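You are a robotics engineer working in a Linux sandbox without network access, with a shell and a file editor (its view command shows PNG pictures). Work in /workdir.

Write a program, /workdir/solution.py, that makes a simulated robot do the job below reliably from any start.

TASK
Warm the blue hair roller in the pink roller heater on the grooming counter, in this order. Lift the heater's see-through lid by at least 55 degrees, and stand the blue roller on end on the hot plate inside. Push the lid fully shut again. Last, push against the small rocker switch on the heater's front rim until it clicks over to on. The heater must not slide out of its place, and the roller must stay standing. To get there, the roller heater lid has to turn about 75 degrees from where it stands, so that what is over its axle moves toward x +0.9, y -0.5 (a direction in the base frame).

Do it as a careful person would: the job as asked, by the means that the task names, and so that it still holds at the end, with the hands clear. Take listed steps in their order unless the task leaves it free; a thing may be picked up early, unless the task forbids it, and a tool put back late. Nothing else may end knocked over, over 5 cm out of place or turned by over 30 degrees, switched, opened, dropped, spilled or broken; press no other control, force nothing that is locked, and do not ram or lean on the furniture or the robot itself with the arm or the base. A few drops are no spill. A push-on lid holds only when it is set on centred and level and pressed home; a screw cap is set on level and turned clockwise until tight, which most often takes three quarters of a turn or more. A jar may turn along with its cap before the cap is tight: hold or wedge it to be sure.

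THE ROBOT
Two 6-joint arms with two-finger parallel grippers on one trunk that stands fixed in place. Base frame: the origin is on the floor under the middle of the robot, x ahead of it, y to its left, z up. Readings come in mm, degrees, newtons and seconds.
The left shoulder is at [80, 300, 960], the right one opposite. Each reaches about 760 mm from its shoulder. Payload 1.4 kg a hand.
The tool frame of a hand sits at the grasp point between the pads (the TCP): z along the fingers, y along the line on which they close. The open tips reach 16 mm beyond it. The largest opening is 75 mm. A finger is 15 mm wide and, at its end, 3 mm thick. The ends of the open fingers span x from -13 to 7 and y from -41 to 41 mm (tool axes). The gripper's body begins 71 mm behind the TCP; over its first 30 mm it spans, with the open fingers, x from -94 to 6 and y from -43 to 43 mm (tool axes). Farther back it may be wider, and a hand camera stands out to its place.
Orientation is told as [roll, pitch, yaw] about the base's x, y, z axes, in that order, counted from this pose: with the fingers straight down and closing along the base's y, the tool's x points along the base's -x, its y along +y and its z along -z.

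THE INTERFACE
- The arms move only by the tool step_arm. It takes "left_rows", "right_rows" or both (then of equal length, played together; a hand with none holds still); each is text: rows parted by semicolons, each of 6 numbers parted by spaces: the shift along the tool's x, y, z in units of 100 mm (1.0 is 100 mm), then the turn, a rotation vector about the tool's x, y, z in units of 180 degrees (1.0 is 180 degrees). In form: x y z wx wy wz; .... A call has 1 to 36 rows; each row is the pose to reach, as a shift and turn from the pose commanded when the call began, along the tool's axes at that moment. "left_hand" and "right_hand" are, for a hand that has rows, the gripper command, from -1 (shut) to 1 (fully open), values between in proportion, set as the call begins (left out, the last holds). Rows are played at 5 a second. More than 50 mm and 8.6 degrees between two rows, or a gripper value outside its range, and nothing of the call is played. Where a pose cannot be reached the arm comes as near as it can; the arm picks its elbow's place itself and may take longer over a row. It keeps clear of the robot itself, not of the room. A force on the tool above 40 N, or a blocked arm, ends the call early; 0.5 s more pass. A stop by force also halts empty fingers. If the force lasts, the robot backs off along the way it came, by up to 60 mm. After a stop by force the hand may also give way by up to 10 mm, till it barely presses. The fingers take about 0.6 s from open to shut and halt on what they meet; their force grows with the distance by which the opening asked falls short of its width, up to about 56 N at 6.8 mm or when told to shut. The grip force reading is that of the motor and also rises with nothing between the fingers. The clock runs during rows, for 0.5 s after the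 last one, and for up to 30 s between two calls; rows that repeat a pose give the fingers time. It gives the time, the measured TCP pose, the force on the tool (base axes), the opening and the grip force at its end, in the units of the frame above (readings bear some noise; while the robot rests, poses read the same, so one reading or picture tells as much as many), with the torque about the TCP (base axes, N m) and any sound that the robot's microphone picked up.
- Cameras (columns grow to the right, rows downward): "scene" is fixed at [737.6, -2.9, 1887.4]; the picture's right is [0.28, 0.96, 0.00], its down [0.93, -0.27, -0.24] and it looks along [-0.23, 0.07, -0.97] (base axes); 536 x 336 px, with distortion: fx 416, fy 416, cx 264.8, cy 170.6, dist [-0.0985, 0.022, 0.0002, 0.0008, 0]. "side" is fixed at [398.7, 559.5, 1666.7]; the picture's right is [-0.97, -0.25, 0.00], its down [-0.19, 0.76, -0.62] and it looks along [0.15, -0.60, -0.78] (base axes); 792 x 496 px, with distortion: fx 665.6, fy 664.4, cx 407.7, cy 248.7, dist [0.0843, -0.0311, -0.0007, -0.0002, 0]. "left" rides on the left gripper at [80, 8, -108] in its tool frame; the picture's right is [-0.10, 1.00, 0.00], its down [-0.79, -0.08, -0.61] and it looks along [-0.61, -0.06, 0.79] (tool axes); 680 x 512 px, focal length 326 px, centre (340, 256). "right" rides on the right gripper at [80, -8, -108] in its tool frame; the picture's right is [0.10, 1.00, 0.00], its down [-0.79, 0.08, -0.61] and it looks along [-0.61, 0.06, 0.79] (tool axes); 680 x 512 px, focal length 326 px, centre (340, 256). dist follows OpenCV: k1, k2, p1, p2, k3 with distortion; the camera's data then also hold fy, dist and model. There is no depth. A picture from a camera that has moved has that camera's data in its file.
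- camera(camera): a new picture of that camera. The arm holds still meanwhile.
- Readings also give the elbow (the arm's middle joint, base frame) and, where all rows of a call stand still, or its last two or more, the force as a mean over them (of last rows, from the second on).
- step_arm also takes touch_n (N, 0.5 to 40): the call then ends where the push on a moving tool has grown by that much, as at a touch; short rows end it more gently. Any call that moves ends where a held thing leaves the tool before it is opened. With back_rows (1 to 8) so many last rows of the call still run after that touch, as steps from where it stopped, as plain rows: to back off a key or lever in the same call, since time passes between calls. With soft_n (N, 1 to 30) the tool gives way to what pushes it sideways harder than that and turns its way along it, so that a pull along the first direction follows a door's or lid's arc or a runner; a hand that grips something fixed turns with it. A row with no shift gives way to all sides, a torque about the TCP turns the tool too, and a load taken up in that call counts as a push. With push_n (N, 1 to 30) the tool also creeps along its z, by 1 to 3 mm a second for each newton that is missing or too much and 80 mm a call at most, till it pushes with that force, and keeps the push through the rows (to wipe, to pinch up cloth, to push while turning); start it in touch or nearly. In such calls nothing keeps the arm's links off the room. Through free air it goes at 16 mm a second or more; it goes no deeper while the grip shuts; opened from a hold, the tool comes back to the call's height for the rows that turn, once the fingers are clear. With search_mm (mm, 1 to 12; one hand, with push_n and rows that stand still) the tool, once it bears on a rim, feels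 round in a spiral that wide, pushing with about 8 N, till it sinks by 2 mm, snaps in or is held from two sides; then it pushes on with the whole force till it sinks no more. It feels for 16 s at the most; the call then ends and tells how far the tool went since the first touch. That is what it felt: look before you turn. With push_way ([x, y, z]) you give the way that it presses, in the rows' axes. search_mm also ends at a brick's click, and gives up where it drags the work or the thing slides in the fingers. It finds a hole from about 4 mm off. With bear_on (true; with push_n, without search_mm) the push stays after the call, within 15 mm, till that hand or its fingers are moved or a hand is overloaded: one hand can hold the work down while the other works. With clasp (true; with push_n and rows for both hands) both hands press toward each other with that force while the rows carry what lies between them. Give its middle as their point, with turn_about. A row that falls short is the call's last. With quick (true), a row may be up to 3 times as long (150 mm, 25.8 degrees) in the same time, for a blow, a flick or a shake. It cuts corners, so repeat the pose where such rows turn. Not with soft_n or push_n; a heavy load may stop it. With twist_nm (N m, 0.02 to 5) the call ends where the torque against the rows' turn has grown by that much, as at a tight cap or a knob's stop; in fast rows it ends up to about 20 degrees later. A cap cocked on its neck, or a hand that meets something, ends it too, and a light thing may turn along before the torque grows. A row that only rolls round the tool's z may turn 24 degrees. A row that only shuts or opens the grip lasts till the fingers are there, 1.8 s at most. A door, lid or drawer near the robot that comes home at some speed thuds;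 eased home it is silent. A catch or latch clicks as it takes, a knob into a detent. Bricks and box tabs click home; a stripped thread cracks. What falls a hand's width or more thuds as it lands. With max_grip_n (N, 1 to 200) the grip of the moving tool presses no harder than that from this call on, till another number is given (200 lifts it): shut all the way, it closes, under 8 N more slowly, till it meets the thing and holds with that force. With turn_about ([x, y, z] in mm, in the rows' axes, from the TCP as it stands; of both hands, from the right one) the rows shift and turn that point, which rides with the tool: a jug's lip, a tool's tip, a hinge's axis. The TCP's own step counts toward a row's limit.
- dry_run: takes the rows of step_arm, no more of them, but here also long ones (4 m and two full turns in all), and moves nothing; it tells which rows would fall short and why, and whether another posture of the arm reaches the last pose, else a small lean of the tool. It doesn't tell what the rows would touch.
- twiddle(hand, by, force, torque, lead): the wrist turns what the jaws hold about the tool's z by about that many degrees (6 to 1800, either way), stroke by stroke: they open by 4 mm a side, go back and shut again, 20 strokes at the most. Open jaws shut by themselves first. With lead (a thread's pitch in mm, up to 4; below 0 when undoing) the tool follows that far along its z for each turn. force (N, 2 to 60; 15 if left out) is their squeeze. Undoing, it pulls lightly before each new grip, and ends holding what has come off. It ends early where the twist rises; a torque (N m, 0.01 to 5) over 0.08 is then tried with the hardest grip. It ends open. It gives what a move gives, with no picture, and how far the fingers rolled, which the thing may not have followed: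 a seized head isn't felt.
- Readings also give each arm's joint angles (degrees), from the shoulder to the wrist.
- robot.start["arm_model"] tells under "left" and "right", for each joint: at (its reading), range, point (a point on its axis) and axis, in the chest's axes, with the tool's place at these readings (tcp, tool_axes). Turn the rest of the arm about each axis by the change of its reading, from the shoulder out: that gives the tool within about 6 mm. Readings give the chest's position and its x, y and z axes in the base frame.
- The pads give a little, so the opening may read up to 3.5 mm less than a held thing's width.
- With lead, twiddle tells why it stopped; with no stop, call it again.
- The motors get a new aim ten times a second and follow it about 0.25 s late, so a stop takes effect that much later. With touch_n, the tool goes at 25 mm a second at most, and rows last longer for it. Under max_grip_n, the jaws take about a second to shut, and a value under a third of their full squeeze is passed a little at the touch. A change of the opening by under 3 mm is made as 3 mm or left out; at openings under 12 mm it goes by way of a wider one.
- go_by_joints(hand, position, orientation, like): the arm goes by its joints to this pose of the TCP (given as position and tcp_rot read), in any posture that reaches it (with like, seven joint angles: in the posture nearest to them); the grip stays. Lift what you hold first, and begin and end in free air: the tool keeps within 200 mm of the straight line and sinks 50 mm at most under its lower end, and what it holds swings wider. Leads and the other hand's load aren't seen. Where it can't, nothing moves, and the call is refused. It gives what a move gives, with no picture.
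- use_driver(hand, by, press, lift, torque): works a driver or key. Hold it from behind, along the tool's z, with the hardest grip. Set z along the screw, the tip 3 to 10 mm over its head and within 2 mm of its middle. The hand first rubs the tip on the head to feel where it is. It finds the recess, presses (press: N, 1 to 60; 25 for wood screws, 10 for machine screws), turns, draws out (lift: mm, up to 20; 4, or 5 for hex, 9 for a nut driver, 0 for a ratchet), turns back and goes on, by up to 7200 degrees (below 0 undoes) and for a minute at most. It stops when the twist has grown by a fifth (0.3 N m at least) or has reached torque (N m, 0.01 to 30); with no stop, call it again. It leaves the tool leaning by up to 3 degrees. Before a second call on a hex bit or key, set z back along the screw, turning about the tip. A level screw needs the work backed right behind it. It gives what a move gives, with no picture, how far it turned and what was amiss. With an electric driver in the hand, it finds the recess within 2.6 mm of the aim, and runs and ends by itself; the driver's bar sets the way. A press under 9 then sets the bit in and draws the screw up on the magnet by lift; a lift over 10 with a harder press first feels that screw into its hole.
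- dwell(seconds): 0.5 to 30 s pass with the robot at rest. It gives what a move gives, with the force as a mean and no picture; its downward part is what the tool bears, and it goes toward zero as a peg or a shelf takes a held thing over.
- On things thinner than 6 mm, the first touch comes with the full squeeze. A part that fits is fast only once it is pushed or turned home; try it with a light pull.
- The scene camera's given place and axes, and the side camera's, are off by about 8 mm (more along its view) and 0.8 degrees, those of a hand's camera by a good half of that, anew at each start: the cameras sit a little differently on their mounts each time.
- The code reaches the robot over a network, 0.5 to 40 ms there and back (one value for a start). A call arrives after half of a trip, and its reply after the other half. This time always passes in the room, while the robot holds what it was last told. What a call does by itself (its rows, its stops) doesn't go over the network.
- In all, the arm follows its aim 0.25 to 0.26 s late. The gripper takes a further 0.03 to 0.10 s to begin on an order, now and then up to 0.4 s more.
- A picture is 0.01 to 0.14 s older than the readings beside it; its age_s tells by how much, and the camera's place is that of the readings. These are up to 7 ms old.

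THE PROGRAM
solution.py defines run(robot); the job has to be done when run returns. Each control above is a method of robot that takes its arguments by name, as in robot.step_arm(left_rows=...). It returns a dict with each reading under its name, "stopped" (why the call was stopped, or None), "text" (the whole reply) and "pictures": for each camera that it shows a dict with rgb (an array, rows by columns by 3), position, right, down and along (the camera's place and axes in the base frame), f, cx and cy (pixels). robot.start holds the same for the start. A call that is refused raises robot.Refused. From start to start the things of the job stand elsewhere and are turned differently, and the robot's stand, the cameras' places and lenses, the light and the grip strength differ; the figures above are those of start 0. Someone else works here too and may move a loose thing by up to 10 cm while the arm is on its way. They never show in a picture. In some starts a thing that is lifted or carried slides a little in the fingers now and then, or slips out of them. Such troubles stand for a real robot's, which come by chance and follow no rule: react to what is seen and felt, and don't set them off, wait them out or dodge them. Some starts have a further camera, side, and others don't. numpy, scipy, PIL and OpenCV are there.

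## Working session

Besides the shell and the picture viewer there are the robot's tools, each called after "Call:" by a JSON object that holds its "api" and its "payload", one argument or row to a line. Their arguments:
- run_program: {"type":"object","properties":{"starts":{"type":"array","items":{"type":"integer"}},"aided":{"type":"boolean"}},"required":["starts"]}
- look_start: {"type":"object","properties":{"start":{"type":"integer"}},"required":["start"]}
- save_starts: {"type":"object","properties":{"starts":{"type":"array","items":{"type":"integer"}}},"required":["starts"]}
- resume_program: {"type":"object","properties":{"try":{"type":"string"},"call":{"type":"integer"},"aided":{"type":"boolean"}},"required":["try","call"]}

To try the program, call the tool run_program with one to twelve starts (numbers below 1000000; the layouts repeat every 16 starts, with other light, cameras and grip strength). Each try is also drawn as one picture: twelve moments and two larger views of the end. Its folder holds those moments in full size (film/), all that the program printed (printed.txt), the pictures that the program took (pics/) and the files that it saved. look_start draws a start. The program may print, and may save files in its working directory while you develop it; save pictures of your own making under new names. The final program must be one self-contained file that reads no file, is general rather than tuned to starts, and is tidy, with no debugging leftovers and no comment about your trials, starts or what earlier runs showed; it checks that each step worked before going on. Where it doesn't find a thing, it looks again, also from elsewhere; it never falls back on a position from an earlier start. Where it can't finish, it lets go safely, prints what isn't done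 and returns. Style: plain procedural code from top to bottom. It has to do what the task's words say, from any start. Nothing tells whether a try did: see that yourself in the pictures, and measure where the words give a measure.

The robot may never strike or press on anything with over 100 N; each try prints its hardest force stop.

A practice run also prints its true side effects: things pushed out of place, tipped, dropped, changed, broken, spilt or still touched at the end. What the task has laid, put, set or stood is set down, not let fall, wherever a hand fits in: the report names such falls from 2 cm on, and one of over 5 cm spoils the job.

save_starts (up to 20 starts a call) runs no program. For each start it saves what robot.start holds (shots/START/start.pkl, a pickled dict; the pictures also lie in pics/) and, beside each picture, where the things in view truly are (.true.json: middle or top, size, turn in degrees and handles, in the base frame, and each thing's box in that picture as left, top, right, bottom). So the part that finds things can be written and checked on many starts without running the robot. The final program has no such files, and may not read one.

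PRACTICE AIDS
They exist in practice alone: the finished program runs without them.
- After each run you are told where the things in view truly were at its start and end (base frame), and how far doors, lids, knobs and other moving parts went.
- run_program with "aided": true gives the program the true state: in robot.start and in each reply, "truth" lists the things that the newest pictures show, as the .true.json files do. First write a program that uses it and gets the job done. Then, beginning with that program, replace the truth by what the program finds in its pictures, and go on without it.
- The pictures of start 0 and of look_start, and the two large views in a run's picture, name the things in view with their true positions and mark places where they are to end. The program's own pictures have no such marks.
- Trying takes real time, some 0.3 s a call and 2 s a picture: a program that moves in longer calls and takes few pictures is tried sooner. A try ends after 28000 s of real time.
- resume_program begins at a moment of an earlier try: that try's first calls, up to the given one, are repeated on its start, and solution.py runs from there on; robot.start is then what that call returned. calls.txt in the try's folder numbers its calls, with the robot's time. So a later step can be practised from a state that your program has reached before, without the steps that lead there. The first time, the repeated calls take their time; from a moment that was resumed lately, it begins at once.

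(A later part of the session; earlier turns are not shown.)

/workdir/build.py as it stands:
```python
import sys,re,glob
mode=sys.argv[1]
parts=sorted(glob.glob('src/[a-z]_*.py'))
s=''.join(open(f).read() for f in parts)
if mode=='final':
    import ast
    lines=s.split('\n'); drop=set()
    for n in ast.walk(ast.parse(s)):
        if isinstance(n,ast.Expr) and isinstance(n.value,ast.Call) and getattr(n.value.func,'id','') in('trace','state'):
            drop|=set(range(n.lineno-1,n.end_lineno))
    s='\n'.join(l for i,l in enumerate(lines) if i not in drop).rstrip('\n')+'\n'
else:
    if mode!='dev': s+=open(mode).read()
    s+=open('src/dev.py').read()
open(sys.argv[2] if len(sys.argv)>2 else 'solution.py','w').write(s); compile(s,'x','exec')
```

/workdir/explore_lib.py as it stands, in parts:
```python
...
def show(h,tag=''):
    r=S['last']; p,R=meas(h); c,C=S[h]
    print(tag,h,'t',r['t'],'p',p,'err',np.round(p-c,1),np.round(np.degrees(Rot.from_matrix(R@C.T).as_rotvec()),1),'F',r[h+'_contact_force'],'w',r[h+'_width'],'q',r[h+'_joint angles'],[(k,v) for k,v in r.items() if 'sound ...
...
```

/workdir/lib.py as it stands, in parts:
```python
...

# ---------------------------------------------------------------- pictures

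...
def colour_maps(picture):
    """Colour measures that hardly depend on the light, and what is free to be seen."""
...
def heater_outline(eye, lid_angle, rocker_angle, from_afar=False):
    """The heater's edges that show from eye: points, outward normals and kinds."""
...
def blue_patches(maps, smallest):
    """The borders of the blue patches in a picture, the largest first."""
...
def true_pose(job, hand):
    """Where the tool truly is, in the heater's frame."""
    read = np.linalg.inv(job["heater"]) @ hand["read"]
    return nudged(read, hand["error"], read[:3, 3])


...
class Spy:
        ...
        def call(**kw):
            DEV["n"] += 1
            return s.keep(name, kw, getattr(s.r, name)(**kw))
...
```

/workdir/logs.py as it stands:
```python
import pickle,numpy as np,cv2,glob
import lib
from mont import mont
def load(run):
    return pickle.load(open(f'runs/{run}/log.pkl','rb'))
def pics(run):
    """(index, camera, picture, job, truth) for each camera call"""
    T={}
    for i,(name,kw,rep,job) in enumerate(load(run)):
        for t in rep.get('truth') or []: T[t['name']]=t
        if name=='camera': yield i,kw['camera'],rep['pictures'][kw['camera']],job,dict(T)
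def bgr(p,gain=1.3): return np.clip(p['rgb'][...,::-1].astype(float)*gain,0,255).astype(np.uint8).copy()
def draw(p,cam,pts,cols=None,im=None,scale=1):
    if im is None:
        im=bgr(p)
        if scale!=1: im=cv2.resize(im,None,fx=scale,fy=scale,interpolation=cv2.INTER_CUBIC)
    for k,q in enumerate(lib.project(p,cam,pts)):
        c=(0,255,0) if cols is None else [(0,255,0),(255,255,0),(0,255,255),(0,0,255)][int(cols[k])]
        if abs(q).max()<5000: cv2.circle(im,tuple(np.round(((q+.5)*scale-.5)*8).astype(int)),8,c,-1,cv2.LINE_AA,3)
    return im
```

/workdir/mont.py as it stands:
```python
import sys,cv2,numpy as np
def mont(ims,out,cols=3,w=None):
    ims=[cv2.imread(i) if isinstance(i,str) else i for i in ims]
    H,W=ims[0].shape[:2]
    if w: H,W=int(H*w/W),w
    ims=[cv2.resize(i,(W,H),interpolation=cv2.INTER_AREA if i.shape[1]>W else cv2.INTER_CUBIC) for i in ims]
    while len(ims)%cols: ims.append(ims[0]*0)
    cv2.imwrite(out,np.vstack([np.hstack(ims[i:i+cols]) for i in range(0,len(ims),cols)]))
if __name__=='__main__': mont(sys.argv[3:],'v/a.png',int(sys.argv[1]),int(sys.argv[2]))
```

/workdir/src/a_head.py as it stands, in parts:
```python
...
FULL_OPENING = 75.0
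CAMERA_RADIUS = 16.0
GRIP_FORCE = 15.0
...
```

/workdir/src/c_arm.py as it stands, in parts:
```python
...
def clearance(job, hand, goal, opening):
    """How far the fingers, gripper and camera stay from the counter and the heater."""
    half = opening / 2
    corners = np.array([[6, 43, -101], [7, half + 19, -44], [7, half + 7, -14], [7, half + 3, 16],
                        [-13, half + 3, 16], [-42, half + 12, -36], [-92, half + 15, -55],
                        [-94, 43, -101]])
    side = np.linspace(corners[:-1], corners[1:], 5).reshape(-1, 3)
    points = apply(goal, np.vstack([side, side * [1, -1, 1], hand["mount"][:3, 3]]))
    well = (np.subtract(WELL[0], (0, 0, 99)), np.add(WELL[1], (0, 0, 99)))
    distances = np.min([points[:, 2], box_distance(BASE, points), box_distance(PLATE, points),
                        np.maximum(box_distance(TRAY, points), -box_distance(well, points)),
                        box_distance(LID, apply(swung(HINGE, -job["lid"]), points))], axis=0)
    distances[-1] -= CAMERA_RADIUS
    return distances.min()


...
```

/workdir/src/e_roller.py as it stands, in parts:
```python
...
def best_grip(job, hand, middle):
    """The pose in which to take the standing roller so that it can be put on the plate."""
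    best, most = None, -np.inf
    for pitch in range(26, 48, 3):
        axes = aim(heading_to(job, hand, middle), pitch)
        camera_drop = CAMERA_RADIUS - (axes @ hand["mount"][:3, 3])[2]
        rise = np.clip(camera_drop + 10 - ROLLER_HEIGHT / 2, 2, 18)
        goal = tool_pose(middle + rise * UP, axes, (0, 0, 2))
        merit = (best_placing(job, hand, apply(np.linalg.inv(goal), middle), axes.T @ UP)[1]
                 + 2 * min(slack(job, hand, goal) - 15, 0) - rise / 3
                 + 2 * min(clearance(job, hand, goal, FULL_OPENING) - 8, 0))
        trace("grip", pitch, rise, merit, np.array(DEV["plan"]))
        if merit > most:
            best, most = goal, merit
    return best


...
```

```bash
cd /workdir && sed -i 's/hand\["mount"\]\[:3, 3\]\]))/CAMERA]))/' src/c_arm.py && sed -i 's/(axes @ hand\["mount"\]\[:3, 3\])\[2\]/(axes @ CAMERA)[2]/' src/e_roller.py && sed -i 's/^CAMERA_RADIUS = 16.0/CAMERA, CAMERA_RADIUS = np.array([80.0, 0.0, -108.0]), 16.0/' src/a_head.py && grep -n CAMERA src/*.py && python3 build.py dev
```

```text
src/a_head.py:42:CAMERA, CAMERA_RADIUS = np.array([80.0, 0.0, -108.0]), 16.0
src/c_arm.py:68:    points = apply(goal, np.vstack([side, side * [1, -1, 1], CAMERA]))
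src/c_arm.py:73:    distances[-1] -= CAMERA_RADIUS
src/e_roller.py:61:        camera_drop = CAMERA_RADIUS - (axes @ CAMERA)[2]
```

Call:
{"api": "run_program", "payload": {
  "starts": [1,2],
  "aided": true
}}

```text
start 1: the program ran to its end; ended at 113 s after 109 calls; force stops 0; side effects: none; picture: runs/006_start1/film.png
truly, at the start (base frame, mm): roller heater lid middle [683.0, 48.0, 950.0], turned to -0.0 degrees (shut 0.0, open 95.0); blue hair roller middle [620.0, -212.0, 878.0], turned 153.0 degrees; roller heater hot plate top [684.0, 48.0, 889.0], turned -120.0 degrees; roller heater switch middle [569.0, 16.0, 889.0], turned to -12.0 degrees (shut -12.0, open 12.0); comb middle [524.0, -240.0, 852.0], turned -98.0 degrees; hair dryer middle [727.0, 390.0, 889.0], turned -90.0 degrees; orange flannel middle [595.0, -521.0, 853.0], its own corners [[464.0, -434.0, 853.0], [506.0, -648.0, 853.0], [722.0, -606.0, 853.0], [680.0, -392.0, 853.0]], 100% lying open; electric toothbrush middle [694.0, -300.0, 958.0], turned -90.0 degrees; hair dryer switch middle [724.0, 342.0, 904.0], slid to 0.0 (shut 0.0, open 20.0); grooming counter top drawer middle [640.0, -100.0, 709.0], slid to 0.0 (shut 0.0, open 336.0); roller heater middle [667.0, 58.0, 882.0], turned -120.0 degrees; toothbrush charger middle [824.0, -200.0, 871.0], turned -90.0 degrees; grooming counter left door middle [485.0, 364.0, 458.0], turned to 0.0 degrees (shut 0.0, open 100.0)
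truly, at the end (base frame, mm): roller heater lid middle [751.0, 9.0, 989.0], turned to 73.3 degrees (shut 0.0, open 95.0); blue hair roller middle [620.0, -212.0, 878.0], turned 153.0 degrees; roller heater hot plate top [684.0, 48.0, 889.0], turned -120.0 degrees; roller heater switch middle [569.0, 16.0, 889.0], turned to -12.0 degrees (shut -12.0, open 12.0); comb middle [524.0, -240.0, 852.0], turned -98.0 degrees; electric toothbrush middle [694.0, -300.0, 958.0], turned -90.0 degrees; hair dryer middle [727.0, 390.0, 889.0], turned -90.0 degrees; orange flannel middle [595.0, -521.0, 853.0], its own corners [[464.0, -434.0, 853.0], [506.0, -648.0, 853.0], [722.0, -606.0, 853.0], [680.0, -392.0, 853.0]], 100% lying open; hair dryer switch middle [724.0, 342.0, 904.0], slid to 0.0 (shut 0.0, open 20.0); roller heater middle [667.0, 57.0, 882.0], turned -120.0 degrees; grooming counter top drawer middle [640.0, -100.0, 709.0], slid to 0.0 (shut 0.0, open 336.0)
truly, parts that move: roller heater lid turns from 0 (shut) to 95 (open) degrees: -0 at the start, -0 to 77.1 on the way, 73.3 at the end; roller heater switch turns from -12 (shut) to 12 (open) degrees: -12 at the start, -12 to -12 on the way, -12 at the end; hair dryer switch slides from 0 (shut) to 20 (open) mm: 0 at the start, 0 to 0 on the way, 0 at the end; grooming counter top drawer slides from 0 (shut) to 336 (open) mm: 0 at the start, 0 to 0 on the way, 0 at the end; grooming counter left door turns from 0 (shut) to 100 (open) degrees: 0 at the start, 0 to 0 on the way, 0 at the end; counter power point second switch turns from -12 (shut) to 12 (open) degrees: 12 at the start, 12 to 12 on the way, 12 at the end; counter power point third switch turns from -12 (shut) to 12 (open) degrees: 12 at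 the start, 12 to 12 on the way, 12 at the end; counter power point first switch turns from -12 (shut) to 12 (open) degrees: 12 at the start, 12 to 12 on the way, 12 at the end
Not done: the roller does not stand on the hot plate

start 2: the program ran to its end; ended at 166 s after 184 calls; force stops 0; side effects: none; picture: runs/006_start2/film.png
truly, at the start (base frame, mm): roller heater lid middle [733.0, 98.0, 950.0], turned to -0.0 degrees (shut 0.0, open 95.0); blue hair roller middle [691.0, -125.0, 878.0], turned -167.0 degrees; roller heater hot plate top [734.0, 98.0, 889.0], turned -120.0 degrees; roller heater switch middle [619.0, 66.0, 889.0], turned to -12.0 degrees (shut -12.0, open 12.0); comb middle [574.0, -190.0, 852.0], turned -98.0 degrees; orange flannel middle [645.0, -471.0, 853.0], its own corners [[514.0, -384.0, 853.0], [556.0, -598.0, 853.0], [772.0, -556.0, 853.0], [730.0, -342.0, 853.0]], 100% lying open; electric toothbrush middle [744.0, -250.0, 958.0], turned -90.0 degrees; hair dryer middle [777.0, 440.0, 889.0], turned -90.0 degrees; roller heater middle [717.0, 108.0, 882.0], turned -120.0 degrees; grooming counter top drawer middle [690.0, -50.0, 709.0], slid to 0.0 (shut 0.0, open 336.0); pink bath sponge middle [624.0, -670.0, 870.0]
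truly, at the end (base frame, mm): roller heater lid middle [744.0, 93.0, 950.0], turned to -0.0 degrees (shut 0.0, open 95.0); blue hair roller middle [707.0, 34.0, 917.0], turned -156.0 degrees; roller heater hot plate top [746.0, 92.0, 889.0], turned -121.0 degrees; roller heater switch middle [630.0, 61.0, 889.0], turned to -12.0 degrees (shut -12.0, open 12.0); roller heater middle [729.0, 102.0, 882.0], turned -121.0 degrees; comb middle [574.0, -190.0, 852.0], turned -98.0 degrees; hair dryer middle [777.0, 440.0, 889.0], turned -90.0 degrees; hair dryer switch middle [774.0, 392.0, 904.0], slid to 0.0 (shut 0.0, open 20.0); orange flannel middle [645.0, -471.0, 853.0], its own corners [[514.0, -384.0, 853.0], [556.0, -598.0, 853.0], [772.0, -556.0, 853.0], [730.0, -342.0, 853.0]], 100% lying open; electric toothbrush middle [744.0, -250.0, 958.0], turned -90.0 degrees; roller heater cord middle [941.0, 89.0, 909.0]; grooming counter top drawer middle [690.0, -50.0, 709.0], slid to 0.0 (shut 0.0, open 336.0); pink bath sponge middle [624.0, -670.0, 870.0]
truly, parts that move: roller heater lid turns from 0 (shut) to 95 (open) degrees: -0 at the start, -0 to 75.9 on the way, -0 at the end; roller heater switch turns from -12 (shut) to 12 (open) degrees: -12 at the start, -12 to -12 on the way, -12 at the end; grooming counter top drawer slides from 0 (shut) to 336 (open) mm: 0 at the start, 0 to 0 on the way, 0 at the end; counter power point second switch turns from -12 (shut) to 12 (open) degrees: 12 at the start, 12 to 12 on the way, 12 at the end; counter power point third switch turns from -12 (shut) to 12 (open) degrees: 12 at the start, 12 to 12 on the way, 12 at the end; counter power point first switch turns from -12 (shut) to 12 (open) degrees: 12 at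 the start, 12 to 12 on the way, 12 at the end; counter power point fourth switch turns from -12 (shut) to 12 (open) degrees: -12 at the start, -12 to -12 on the way, -12 at the end; hand soap pump head slides from 0 (shut) to 16 (open) mm: -0 at the start, -0 to -0 on the way, -0 at the end
Not done: the lid does not stay shut
```

```bash
cd /workdir && cat > sh.sh <<'E'
#!/bin/bash
# compact log view
sed -E 's/\.0([],])/\1/g; s/, /,/g; s/-0([],])/0\1/g' runs/$1/log.txt
E
chmod +x sh.sh; ./sh.sh 006_start1 | grep -v '^\[[0-9]*\] grip ' | head -48 | cut -c1-210; echo; ./sh.sh 006_start2 | grep -v '^\[[0-9]*\] grip '| cut -c1-210
```

```text
[1] afar -30 0.89 [8.7,4.8,0.3] 289 0.87
[4] register left [3.2,-10.7,-0.1] [0.1,-0.2,0.2] doubt [1.2,0.7,0.8] 259 0.99
[6] register left [0.4,-2.9,0.2] [-0.1,0.8,-0.6] doubt [1.1,0.6,0.4] 134 1.0
[9] register left [-0.6,0.2,-0.2] [0.1,0,0] doubt [0.7,0.5,0.2] 144 0.99
[10] before tab t 12.7 tcp [-82.8,4.2,112.1] lag [-1.2,-0.6,1.4] F [-0.2,-0.3,0.5] w 75.0 [0,-12,[667,58,882],-120,[620,-212,878]]
[13] under tab t 15.8 tcp [-60.1,4.1,112.5] lag [-1.6,0.8,2.6] F [-4.4,0,0.9] w 75.0 [0,-12,[667,58,882],-120,[620,-212,878]]
[14] swing -5.0 r -0.9 aim -6.1 -2.6 t 15.8 tcp [-60.1,4.1,112.5] lag [-1.6,0.8,2.6] F [-4.4,0,0.9] w 75.0 [0,-12,[667,58,882],-120,[620,-212,878]]
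[16] swing -4.4 r -0.5 aim 1.9 -2.1 t 16.9 tcp [-59.4,4.7,114.2] lag [-2.2,0.8,-14.5] F [-0.6,1,-0.1] w 75.0 [0,-12,[667,58,882],-120,[620,-212,878]]
[18] swing 0.8 r -1.9 aim 9.9 -1.8 t 17.9 tcp [-55.9,5.2,126.4] lag [-3,1.3,-20.7] F [0.2,1.1,-4] w 75.0 [0.9,-12,[667,58,882],-120,[620,-212,878]]
[20] swing 9.1 r -4.2 aim 17.9 -0.6 t 18.8 tcp [-49.3,6.3,144.9] lag [-2.5,2.4,-20.3] F [-1.3,0.2,-3.3] w 75.0 [8.5,-12,[667,58,882],-120,[620,-212,878]]
[22] swing 16.1 r -6.2 aim 25.9 1.9 t 19.8 tcp [-41.4,6.2,159.3] lag [-2,2.4,-23.8] F [-5.3,-0.4,-3.5] w 75.0 [15,-12,[667,58,882],-120,[620,-212,878]]
[24] swing 26.1 r -5.2 aim 33.9 5.6 t 20.9 tcp [-31.4,6,179.9] lag [-1.1,2.2,-21.1] F [-1.5,0.4,-2.6] w 75.0 [25.2,-12,[667,58,882],-120,[620,-212,878]]
[26] swing 38.8 r 4.6 aim 41.9 8.7 t 22.1 tcp [-20.3,5.4,209.1] lag [-2.4,1.5,-8.2] F [-8.9,-1.4,-1.7] w 75.0 [39.1,-12,[667,58,882],-120,[620,-212,878]]
[28] swing 48.1 r 5.9 aim 49.9 6.0 t 23.2 tcp [-3.3,5.2,224.5] lag [-3.3,1.3,-2.5] F [-6.5,0.5,-0.4] w 75.0 [48.6,-12,[667,58,882],-120,[620,-212,878]]
[30] swing 57.3 r 4.5 aim 57.9 2.4 t 24.3 tcp [17,5.8,234.4] lag [-2.1,1.9,1.2] F [-10.2,-0.8,-0.7] w 75.0 [58,-12,[667,58,882],-120,[620,-212,878]]
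[32] swing 65.5 r 4.3 aim 65.9 -0.2 t 25.3 tcp [35.9,5.9,241.4] lag [-2.3,2,4.1] F [-10.9,-1.1,-1.4] w 75.0 [66.4,-12,[667,58,882],-120,[620,-212,878]]
[34] swing 73.4 r 3.7 aim 73.9 -2.8 t 26.2 tcp [54.8,5.9,245] lag [-2.5,2.1,6.2] F [-11.4,-1.5,-1.4] w 75.0 [74.5,-12,[667,57,882],-120,[620,-212,878]]
[36] swing 75.9 r 2.2 aim 76.5 -5.1 t 27.0 tcp [61,6.6,244.3] lag [-2.7,2.7,7] F [-8.9,-1.6,-1.4] w 75.0 [77.1,-12,[667,57,882],-120,[620,-212,878]]
[39] out t 30.2 tcp [-102.1,0.1,169.5] lag [2.9,0.1,-5.5] F [4.7,0.1,-0.5] w 75.0 [73.3,-12,[667,57,882],-120,[620,-212,878]]
[40] register left [-0.8,1.2,1] [-0.2,-0.1,-0.1] doubt [0.4,0.9,0.5] 176 1.0
[40] lid 74.5
[44] register right [1.2,-10.4,1.4] [0.9,-2.5,-1.1] doubt [0.9,0.7,0.7] 250 0.86
[45] blue scene [623.7,-230.9,878] 41.52
[47] roller [94.2,-257.2,27.8] [0,0,1] 0.24
[50] roller [94.4,-254.1,24.9] [0,0,1] 0.65
[50] approach t 47.2 tcp [48.7,-292.3,64.2] lag [1.1,-0.3,2.7] F [1.8,0.2,0.8] w 75.0 [73.3,-12,[667,57,882],-120,[620,-212,878]]
[53] roller 1.5
[53] approach t 49.8 tcp [73.5,-270.5,46.1] lag [-1.8,-2.7,1.1] F [-2.7,-3.3,0.3] w 75.0 [73.3,-12,[667,57,882],-120,[620,-212,878]]
[56] blue scene [623.7,-230.9,878] 41.91
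[58] roller [92.6,-254.7,28.1] [0,0,1] 0.27
[60] roller [94.6,-254,24.8] [0,0,1] 0.56
[60] approach t 58.4 tcp [49.1,-290.3,67] lag [1.2,-0.6,2.3] F [3.1,-0.1,1] w 75.0 [73.3,-12,[667,57,882],-120,[620,-212,878]]
[63] roller 1.5
[63] approach t 60.9 tcp [73.7,-271,45.2] lag [-2.2,-2.5,0.9] F [-3.3,-2.9,-0.5] w 75.0 [73.3,-12,[667,57,882],-120,[620,-212,878]]
[66] blue scene [622.4,-230.4,878] 42.17
[68] roller [92.4,-254.1,27.8] [0,0,1] 0.26
[71] roller [94.7,-253.9,24.6] [0,0,1] 0.5
[71] approach t 70.4 tcp [48.4,-289,66.3] lag [2,-0.8,4.2] F [0.4,-1.4,1.5] w 75.0 [73.3,-12,[667,57,882],-120,[620,-212,878]]
[74] roller 1.5
[74] approach t 73.0 tcp [73.8,-270,47.3] lag [-2.5,-1.3,1.7] F [-3.6,-3,0.7] w 75.0 [73.3,-12,[667,57,882],-120,[620,-212,878]]
[77] blue scene [622.4,-230.4,878] 42.17
[79] roller [92.3,-255.1,28.1] [0,0,1] 0.24
[82] roller [94.5,-254.1,24.8] [0,0,1] 0.53
[82] approach t 82.5 tcp [47.5,-290.4,65.8] lag [1.3,0,4.5] F [2.1,0.1,1.6] w 75.0 [73.3,-12,[667,57,882],-120,[620,-212,878]]
[85] roller 1.5
[85] approach t 85.0 tcp [73.4,-270.2,45.4] lag [-2.3,-2,0.2] F [-3.8,-3.2,0.2] w 75.0 [73.3,-12,[667,57,882],-120,[620,-212,878]]
[88] blue scene [622.4,-230.4,878] 42.17
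[90] roller [92.5,-254.6,27.9] [0,0,1] 0.3

[1] afar -30 0.98 [2.4,-1.6,7.1] 150 0.84
[4] register left [-1.2,-6.8,2.8] [0,-1.1,2.5] doubt [1.3,0.8,0.9] 234 0.97
[6] register left [-2.1,-3,0.1] [-1.6,0.9,-1.4] doubt [1.1,0.5,0.4] 135 1.0
[9] register left [-1,2.5,-0.3] [-0.1,0.1,0] doubt [0.8,0.4,0.3] 136 0.95
[10] before tab t 13.2 tcp [-84.1,4.3,112.9] lag [-3.7,-0.5,2] F [-4.6,-1,1] w 75.0 [0,-12,[717,108,882],-120,[691,-125,878]]
[15] under tab t 18.1 tcp [-59.6,2.8,112.6] lag [1.2,0.9,7.2] F [2.9,2.5,1.2] w 75.0 [0,-12,[717,108,882],-120,[691,-125,878]]
[16] swing -4.9 r -2.1 aim -8.0 -1.1 t 18.1 tcp [-59.6,2.8,112.6] lag [1.2,0.9,7.2] F [2.9,2.5,1.2] w 75.0 [0,-12,[717,108,882],-120,[691,-125,878]]
[18] swing -5.5 r 0.6 aim 0.0 0.2 t 19.1 tcp [-61.4,3.1,111.6] lag [-1,0.1,-13] F [3.7,0.3,-3.3] w 75.0 [0,-12,[717,108,882],-120,[691,-125,878]]
[20] swing 0.7 r 0.2 aim 8.0 -0.2 t 20.1 tcp [-59.2,3.2,126.4] lag [-3.1,0.1,-16.9] F [1,0.3,-3.7] w 75.0 [0.9,-12,[717,108,882],-120,[691,-125,878]]
[22] swing 7.2 r -3.8 aim 16.0 -0.3 t 21.0 tcp [-51.5,4.5,140.8] lag [-2.1,1.4,-20.5] F [-1.4,0.9,-2.8] w 75.0 [6.8,-12,[717,108,882],-120,[691,-125,878]]
[24] swing 15.2 r -4.4 aim 24.0 2.0 t 22.0 tcp [-44.7,4.9,158.1] lag [-2.4,1.9,-21.3] F [-3.8,-0.1,-2.7] w 75.0 [14.2,-12,[717,107,882],-120,[691,-125,878]]
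[26] swing 25.5 r -2.6 aim 32.0 4.6 t 23.0 tcp [-35.1,4.7,180.1] lag [-2.2,1.7,-16.7] F [-7.3,-1.9,-3.7] w 75.0 [24.7,-12,[717,107,882],-120,[691,-125,878]]
[28] swing 38.4 r 8.0 aim 40.0 6.2 t 24.2 tcp [-24.1,4.7,210.8] lag [-3.9,1.7,-1.5] F [-8.2,-0.8,-0.9] w 75.0 [38.8,-12,[717,107,882],-120,[691,-125,878]]
[30] swing 47.7 r 6.1 aim 48.0 2.2 t 25.3 tcp [-5.1,5.1,224.1] lag [-2.9,2.1,2.8] F [-11.6,-2.2,-0.9] w 75.0 [48,-12,[717,107,882],-120,[691,-125,878]]
[32] swing 55.5 r 3.1 aim 56.0 -1.5 t 26.3 tcp [13.1,4.6,231.3] lag [-3.2,1.6,3.6] F [-14.1,-3.4,-1.7] w 75.0 [55.8,-12,[717,107,882],-120,[691,-125,878]]
[34] swing 63.3 r 3.1 aim 64.0 -3.4 t 27.2 tcp [30.5,4.8,238.6] lag [-4,1.7,5.6] F [-13.2,-3.1,-1.7] w 75.0 [63.6,-12,[717,107,882],-120,[691,-125,878]]
[36] swing 71.0 r 2.5 aim 72.0 -5.3 t 28.2 tcp [47.4,4.5,242.5] lag [-4.2,1.4,7.1] F [-12.5,-1.7,-1.5] w 75.0 [71.4,-12,[717,107,882],-120,[691,-125,878]]
[38] swing 75.7 r -0.8 aim 77.1 -6.8 t 29.1 tcp [57,4.7,240.2] lag [-3.6,1.7,5.7] F [-15.8,-3.6,-2.3] w 75.0 [75.9,-12,[717,107,882],-120,[691,-125,878]]
[41] out t 32.4 tcp [-101,-0.8,172.2] lag [4,-0.8,-2.8] F [3.8,1.4,-0.3] w 75.0 [70.2,-12,[717,107,882],-120,[691,-125,878]]
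[42] register left [-0.5,-0.8,1.8] [0,-0.2,0.1] doubt [0.4,0.8,0.6] 161 0.95
[42] lid 71.5
[46] register right [0.8,-10.8,-4.6] [1.1,2.7,-1.2] doubt [0.8,0.7,0.7] 261 0.9
[47] blue scene [690,-130.2,878] 36.11
[49] roller [95.3,-218,25.4] [0,0,1] 0.27
[51] roller [96.6,-217.3,26.6] [0,0,1] 0.52
[51] approach t 49.1 tcp [55,-256.5,63] lag [-0.1,1.6,-1.3] F [1.8,3.2,0.9] w 75.0 [70.2,-12,[717,107,882],-120,[691,-125,878]]
[54] roller [95.6,-216.1,27.1] [0,0,1] 0.64
[54] approach t 51.7 tcp [77.6,-236.6,50.4] lag [-1,0.7,5.7] F [-2.2,-2.6,0.6] w 75.0 [70.2,-12,[717,107,882],-120,[691,-125,878]]
[57] roller [92.7,-214.7,27.5] [0,0,1] 0.72
[57] approach t 54.0 tcp [93.7,-217.7,46.1] lag [-1,-1.1,4.4] F [-5,-3.8,0.2] w 75.0 [70.2,-12,[717,107,882],-120,[691,-125,878]]
[60] gripped t 59.4 tcp [92.9,-216.3,46.5] lag [0.1,-1,4.6] F [-4.2,-4.9,-0.1] w 35.1 [70.2,-12,[717,107,882],-120,[692,-127,879]]
[61] lifted t 61.0 tcp [91.5,-217.3,55.1] lag [-1.3,-2.1,-16.8] F [0.6,-0.5,-2] w 35.1 [70.2,-12,[717,107,882],-120,[689,-128,886]]
[62] roller [91.3,-217.6,36.9] [0,0,1] 0.32
[62] held [16.3,-0.1,8.1] [-0.9,0,-0.5]
[64] register right [2.1,-0.4,-2] [0,-0.2,1.9] doubt [0.5,0.5,0.4] 93 0.5
[64] roller [-31.5,-166.8,93.7] [-0.1,-0.1,1] 0.28
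[64] held [16.7,0.2,7.9] [-0.9,0,-0.4]
[64] carry t 64.1 tcp [-32,-167.9,112.1] lag [1,-2.5,-13] F [1.3,3.1,-1.8] w 35.1 [70.2,-12,[717,107,882],-120,[607,-20,945]]
[66] register right [2.1,0.2,0.7] [-0.3,0,0] doubt [0.3,0.4,0.2] 125 0.81
[66] roller [7.9,-84.3,118] [-0.1,-0.1,1] 0.3
[66] held [16.8,-0.3,7.6] [-0.9,0,-0.5]
[66] carry t 66.9 tcp [6.6,-85.5,136.3] lag [1.7,-4,8.4] F [-5.1,-7.6,-2.2] w 35.1 [70.2,-12,[717,107,882],-120,[682,32,968]]
[66] place [9,-80,-8,20.9,13.3]
[70] register right [1,-0.5,-1] [0.1,0.2,0.4] doubt [0.6,0.3,0.6] 41 0.3
[70] roller 1.5
[71] lower 12.6 t 70.8 tcp [8.2,-81,97.9] lag [0.3,-1.3,11.1] F [-0.1,0.2,1.8] w 35.1 [70.2,-12,[717,107,882],-120,[686,35,930]]
[73] lower 1.8 t 72.2 tcp [8.5,-80.2,87.1] lag [0.5,-0.6,8.3] F [-0.4,-1.1,1.1] w 35.1 [70.2,-12,[717,107,882],-120,[686,35,919]]
[75] lower 2.0 t 73.0 tcp [9,-79.7,87.3] lag [1.1,0,12.5] F [0.9,1.3,2.7] w 35.1 [70.2,-12,[717,107,882],-120,[687,36,919]]
[77] lower 2.3 t 73.8 tcp [9.3,-79.1,87.6] lag [1.4,0.6,16.8] F [2.1,3,2.8] w 35.1 [70.2,-12,[717,107,882],-120,[688,36,920]]
[79] lower 1.8 t 74.5 tcp [9.4,-78.2,87.1] lag [1.5,1.5,20.3] F [-2.6,-6.6,3.1] w 35.1 [70.2,-12,[717,107,882],-120,[689,36,920]]
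[81] lower 1.4 t 75.2 tcp [10.5,-77.7,86.7] lag [2.6,2,23.9] F [-1.7,-2.5,3.2] w 35.1 [70.2,-12,[717,107,882],-120,[690,37,919]]
[83] lower 1.8 t 76.0 tcp [10.8,-76.3,87] lag [2.9,3.4,28.2] F [2.9,3.2,2.7] w 35.1 [70.2,-12,[717,107,882],-120,[691,37,919]]
[85] lower 0.9 t 76.8 tcp [11.4,-75.2,86.1] lag [3.5,4.5,31.3] F [0.1,-1,4.2] w 35.1 [70.2,-12,[717,107,882],-120,[692,38,919]]
[87] down t 77.5 tcp [12,-74.6,85.8] lag [4.1,5.1,35] F [1,1.2,4.8] w 35.1 [70.2,-12,[717,107,882],-120,[692,38,919]]
[89] released t 79.3 tcp [10.3,-78,68.2] lag [2.4,1.6,17.4] F [-0.6,-0.4,2.1] w 52.2 [70.3,-12,[717,107,882],-120,[695,39,917]]
[92] register right [-0.8,1.7,-0.7] [0.1,-0.2,0.1] doubt [0.7,0.4,0.4] 90 0.82
[92] roller [16.9,-68.1,67.4] [0,0,1] 0.33
[92] left standing t 82.5 tcp [-22.6,-128.3,136.3] lag [2.6,2.3,-8] F [3,3.8,-0.3] w 52.2 [71,-12,[716,107,882],-120,[694,39,917]]
[95] register left [2.3,1.9,-2.8] [1.6,-1.4,1.6] doubt [0.4,0.7,0.5] 257 0.93
[97] register left [-1.8,-2.2,2.3] [-1.2,1.4,-1.1] doubt [0.4,1,0.6] 194 0.93
[97] lid 71.5
[102] above t 100.7 tcp [55.6,-4.5,225.9] lag [-3.7,1.1,7.3] F [-9,-1.8,0.4] w 0.0 [71,-12,[716,107,882],-120,[694,39,917]]
[104] pressed t 102.3 tcp [57.3,-3.9,219.5] lag [-1.9,1.7,22.9] F [0.6,-0.6,2] w 0.0 [71.3,-12,[716,107,882],-120,[694,39,917]]
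[105] swing 72.2 r 2.7 aim 71.5 -20.3 t 102.3 tcp [57.3,-3.9,219.5] lag [-1.9,1.7,22.9] F [0.6,-0.6,2] w 0.0 [71.3,-12,[716,107,882],-120,[694,39,917]]
[107] swing 68.8 r 2.9 aim 63.5 -24.3 t 104.0 tcp [49,-3.7,218.8] lag [5,1.3,29.1] F [11.6,3.1,2] w 0.0 [68.1,-12,[716,107,882],-120,[694,39,917]]
[109] swing 62.6 r 2.0 aim 55.5 -24.3 t 104.9 tcp [33.7,-4.2,213.9] lag [5.7,0.8,30.3] F [12.5,2.6,4] w 0.0 [61.8,-12,[716,107,882],-120,[694,39,917]]
[111] swing 56.5 r 1.5 aim 47.5 -24.3 t 106.0 tcp [18.8,-2.9,207.7] lag [6,2.1,32.5] F [11.7,2.1,3.7] w 0.0 [55.7,-12,[716,107,882],-120,[694,39,917]]
[113] swing 51.2 r 1.0 aim 39.5 -24.3 t 106.9 tcp [6.8,-2.1,201] lag [7.8,2.9,36.3] F [6.1,0.6,3.6] w 0.0 [50.4,-12,[716,107,882],-120,[694,39,917]]
[115] swing 45.1 r 0.2 aim 31.5 -23.3 t 107.8 tcp [-6.2,-2.3,191.8] lag [7.8,2.7,38.7] F [4.4,1.2,3.2] w 0.0 [44.2,-12,[716,107,882],-120,[694,39,917]]
[117] swing 39.7 r -0.2 aim 23.5 -21.6 t 108.8 tcp [-17,-2.4,182.8] lag [8.8,2.6,42.8] F [6.2,1.5,4.1] w 0.0 [38.9,-12,[716,107,882],-120,[694,39,917]]
[119] swing 28.8 r -8.1 aim 15.5 -20.2 t 109.8 tcp [-30.1,-3.4,157.7] lag [5.7,1.6,32.6] F [1.1,0.5,2.9] w 0.0 [26,-12,[717,106,882],-120,[695,38,917]]
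[121] swing 18.2 r -12.1 aim 7.5 -16.2 t 110.7 tcp [-40.6,-3.4,134] lag [5.3,1.6,24.5] F [2.5,0.9,2.7] w 0.0 [14.3,-12,[721,104,882],-120,[699,36,917]]
[123] swing 3.7 r -12.0 aim -0.5 -12.2 t 111.7 tcp [-52.3,-6.3,102] lag [1.7,-1.4,9.9] F [-0.6,0.2,3.5] w 0.0 [1.5,-12,[721,104,882],-120,[700,36,917]]
[124]    >> None ['heard: thud']
[125] swing 2.0 r -12.7 aim -8.5 -8.2 t 112.6 tcp [-52.7,-5.6,97.6] lag [6.9,-0.6,24.4] F [0.7,-1,2.8] w 0.0 [0,-12,[721,104,882],-120,[700,36,917]]
[127] swing 1.4 r -13.8 aim -16.5 -4.2 t 113.8 tcp [-52.2,-5.1,95.8] lag [10.3,-0.1,42.6] F [-3,-1.5,4.7] w 0.0 [0,-12,[722,104,882],-120,[700,36,917]]
[129] swing 1.4 r -17.9 aim -24.5 -0.2 t 114.9 tcp [-48.5,-3.8,94.8] lag [14,1.2,62.4] F [-5.2,-1,6.9] w 0.0 [0,-12,[726,103,882],-120,[704,35,917]]
[133] register left [-8.5,-1.5,2.7] [1.1,1.1,-0.1] doubt [1.2,0.6,0.5] 94 0.65
[133] lid 1.5
[137] above t 123.2 tcp [-65.5,-5.1,108.3] lag [-0.6,0,3.3] F [-4.7,-0.5,1.9] w 0.0 [0,-12,[725,103,882],-120,[703,35,917]]
[139] pressed t 124.7 tcp [-61.8,-4.2,100.3] lag [3.2,0.9,17.3] F [0.1,1,2.6] w 0.0 [0,-12,[725,103,882],-120,[703,35,917]]
[140] swing 2.3 r -3.2 aim -4.6 -2.5 t 124.7 tcp [-61.8,-4.2,100.3] lag [3.2,0.9,17.3] F [0.1,1,2.6] w 0.0 [0,-12,[725,103,882],-120,[703,35,917]]
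[142] swing 2.0 r -5.9 aim -12.6 -0.6 t 125.9 tcp [-59.6,-3.4,98.9] lag [7.4,1.6,36.3] F [0,-0.1,4.9] w 0.0 [0,-12,[725,103,882],-120,[703,35,917]]
[144] swing 1.6 r -9.3 aim -20.6 2.9 t 127.1 tcp [-56.7,-2.2,97.1] lag [11.1,2.8,55.7] F [-4.2,-0.5,6.1] w 0.0 [0,-12,[726,103,882],-120,[704,35,917]]
[148] register left [-0.2,-0.3,0.9] [0.4,0.2,0.1] doubt [0.9,0.5,0.4] 93 0.61
[148] lid 1.5
[152] above t 135.2 tcp [-65.6,-4.8,108.9] lag [-2.8,0.2,3.3] F [-5.6,-0.8,0.6] w 0.0 [0,-12,[725,103,882],-120,[703,35,917]]
[154] pressed t 136.8 tcp [-61.2,-3.5,101.3] lag [1.5,1.6,17.7] F [-2.7,0.4,3.5] w 0.0 [0,-12,[725,103,882],-120,[703,35,917]]
[155] swing 2.7 r -3.5 aim -4.3 -4.7 t 136.8 tcp [-61.2,-3.5,101.3] lag [1.5,1.6,17.7] F [-2.7,0.4,3.5] w 0.0 [0,-12,[725,103,882],-120,[703,35,917]]
[157] swing 2.5 r -7.5 aim -12.3 -2.6 t 138.0 tcp [-57.7,-2.8,99.9] lag [7.4,2.2,36.4] F [0.1,1.6,4.5] w 0.0 [0,-12,[725,103,882],-120,[704,35,917]]
[159] swing 2.1 r -10.6 aim -20.3 1.4 t 139.1 tcp [-55.2,-1.9,98] lag [11.3,3,55.5] F [-2.9,-0.8,5.9] w 0.0 [0,-12,[727,102,882],-120,[705,35,917]]
[163] register left [-1.8,-0.4,1.6] [0.3,0.3,0.1] doubt [1,0.5,0.4] 82 0.55
[163] lid 2.0
[167] above t 147.3 tcp [-64.4,-5.3,110.6] lag [-2.1,0,5.5] F [-5.6,-1.4,0.2] w 0.0 [0,-12,[726,103,882],-120,[705,35,917]]
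[169] pressed t 148.8 tcp [-60.4,-4,102.9] lag [1.9,1.3,19.8] F [0.2,0.1,2.2] w 0.0 [0,-12,[727,103,882],-120,[705,35,917]]
[170] swing 3.4 r -4.0 aim -4.5 -5.2 t 148.8 tcp [-60.4,-4,102.9] lag [1.9,1.3,19.8] F [0.2,0.1,2.2] w 0.0 [0,-12,[727,103,882],-120,[705,35,917]]
[172] swing 3.2 r -8.0 aim -12.5 -2.8 t 150.0 tcp [-56.9,-3.1,101.3] lag [7.9,1.9,38.2] F [-1.9,0.2,4.5] w 0.0 [0,-12,[727,102,882],-120,[705,35,917]]
[174] swing 2.7 r -10.6 aim -20.5 1.2 t 151.2 tcp [-54.9,-2.6,99.4] lag [11.3,2.3,57.3] F [-5.6,-1.4,6.9] w 0.0 [0,-12,[729,102,882],-121,[707,34,917]]
[178] register left [-2.1,-0.6,1.7] [0.3,0.3,-0.1] doubt [1,0.5,0.5] 73 0.47
[178] register left [3.5,-1.9,-7.5] [-2,0.5,-0.5] doubt [1,1,1.4] 77 0.48
[180] register left [5.3,-3.1,-3.8] [-0.1,-0.5,1.5] doubt [0.6,1,0.6] 150 0.49
[182] afar -30 0.98 [3.4,0.2,1.6] 143 0.5
[184] register left [0.1,-6.6,2] [0.3,-1.5,2.5] doubt [0.7,1.2,0.8] 187 0.6
```

```bash
cd /workdir && cat > show.py <<'E'
import sys
from logs import *
from lib import *
# usage: show.py cols width run:call[:mask] ...
ims=[]
for a in sys.argv[3:]:
    run,n,*o=a.split(':'); L=load(run); name,kw,rep,job=L[int(n)]; c=kw['camera']; p=rep['pictures'][c]
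    im=bgr(p)
    if c in('left','right') and 'o' in ''.join(o):
        job=L[min(int(n)+1,len(L)-1)][3]; h=job['hands'][c]; h['read']=L[int(n)][3]['hands'][c]['read']; cam=true_pose(job,h)@h['mount']
        ol=heater_outline(cam[:3,3],job['lid'],job['rocker']); im=draw(p,cam,ol[0],ol[2])
    if 'm' in ''.join(o):
        m=colour_maps(p)
        cv2.drawContours(im,cv2.findContours(m['robot'],cv2.RETR_LIST,cv2.CHAIN_APPROX_NONE)[0],-1,(0,0,255),1)
        for b in blue_patches(m,100): cv2.drawContours(im,[b.astype(np.int32)[:,None]],-1,(0,255,255),1)
    cv2.putText(im,a,(5,im.shape[0]-8),0,.6,(255,255,255),1); ims.append(im)
mont(ims,'v/a.png',int(sys.argv[1]),int(sys.argv[2]))
E
python3 show.py 3 640 006_start1:53:m 006_start2:57:m 006_start2:64:mo 006_start2:70:mo 006_start2:92:mo 006_start2:133:o
```

```text
(no output)
```

View /workdir/v/a.png

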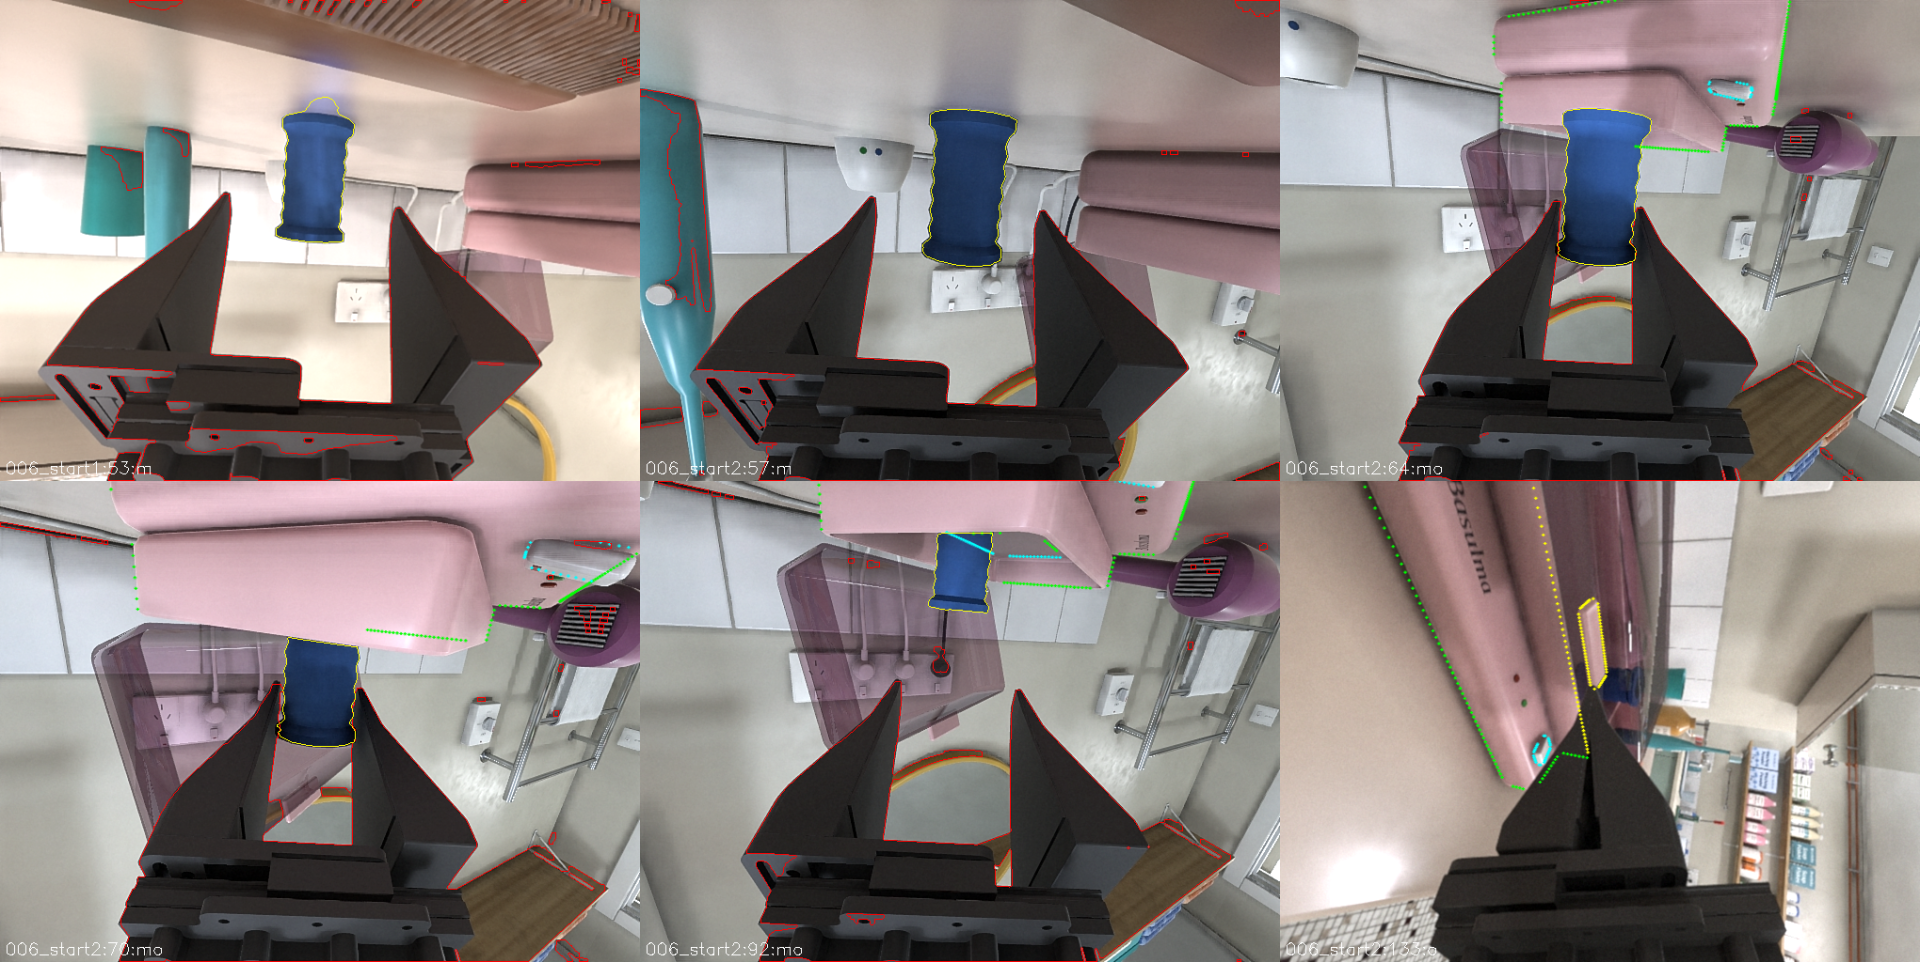

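```bash
cd /workdir && cat > t15.py <<'E'
from logs import *
from lib import *
ims=[]
for run,n in (('006_start1',53),('006_start2',57),('006_start2',64),('006_start2',92)):
    name,kw,rep,job=load(run)[n]; p=rep['pictures']['right']; m=colour_maps(p)
    b=blue_patches(m,300)[0]; x,y=b.mean(0).astype(int); w=np.s_[max(y-130,0):max(y-130,0)+260,x-90:x+90]
    ims+= [bgr(p)[w], cv2.applyColorMap(np.clip(m['blue'][w]*255,0,255).astype(np.uint8),cv2.COLORMAP_JET)]
    print(np.round(m['blue'][max(y-120,0):y+100:8,x],2).tolist()); print(np.round(m['light'][max(y-120,0):y+100:8,x],1).tolist())
mont(ims,'v/a.png',8,240)
E
python3 t15.py | sed -E 's/([0-9]\.[0-9]{2})[0-9]+/\1/g'
```

```text
[0.14, 0.05, 0.07, 0.10, 0.17, 0.28, 0.34, 0.56, 0.56, 0.57, 0.58, 0.57, 0.56, 0.57, 0.56, 0.56, 0.56, 0.56, 0.56, 0.56, 0.56, 0.56, 0.57, 0.57, 0.27, 0.09, 0.09, 0.00]
[4.80, 5.09, 5.09, 5.09, 5.09, 5.0, 4.90, 4.19, 4.40, 4.40, 4.40, 4.40, 4.40, 4.40, 4.40, 4.40, 4.40, 4.40, 4.40, 4.30, 4.30, 4.19, 3.90, 4.30, 4.90, 5.30, 5.30, 5.09]
[0.03, 0.05, 0.07, 0.10, 0.11, 0.41, 0.49, 0.5, 0.50, 0.5, 0.47, 0.49, 0.49, 0.47, 0.49, 0.47, 0.46, 0.47, 0.46, 0.46, 0.49, 0.46, 0.46, 0.46, 0.46, 0.46, 0.05, 0.03]
[4.80, 4.80, 4.80, 4.69, 4.69, 4.0, 4.0, 4.09, 4.0, 3.90, 3.90, 4.0, 4.0, 3.90, 3.90, 3.90, 3.90, 3.90, 3.90, 3.90, 3.79, 3.79, 3.79, 3.59, 3.59, 3.70, 4.19, 5.09]
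[-0.12, -0.10, -0.07, -0.07, -0.07, 0.43, 0.56, 0.56, 0.56, 0.56, 0.56, 0.55, 0.55, 0.55, 0.55, 0.54, 0.54, 0.51, 0.5, 0.50, 0.50, 0.5, 0.5, 0.5, 0.50, 0.50, -0.02, 0.00]
[4.40, 4.90, 5.0, 5.0, 5.09, 4.59, 4.5, 4.59, 4.5, 4.30, 4.30, 4.30, 4.30, 4.30, 4.30, 4.30, 4.19, 4.09, 4.0, 4.0, 3.90, 3.90, 3.79, 3.70, 3.70, 3.59, 4.69, 5.0]
[-0.07, -0.07, -0.07, -0.07, -0.07, -0.05, -0.05, 0.5, 0.54, 0.54, 0.55, 0.56, 0.55, 0.55, 0.55, 0.56, 0.57, 0.52, 0.01, 0.01, 0.02, -0.05, -0.07, -0.07, -0.07]
[5.0, 5.09, 5.09, 5.09, 5.09, 5.09, 5.09, 4.09, 4.19, 4.30, 4.30, 4.30, 4.30, 4.30, 4.30, 4.30, 3.79, 4.30, 4.69, 4.69, 4.69, 4.40, 4.40, 4.5, 4.5]
```

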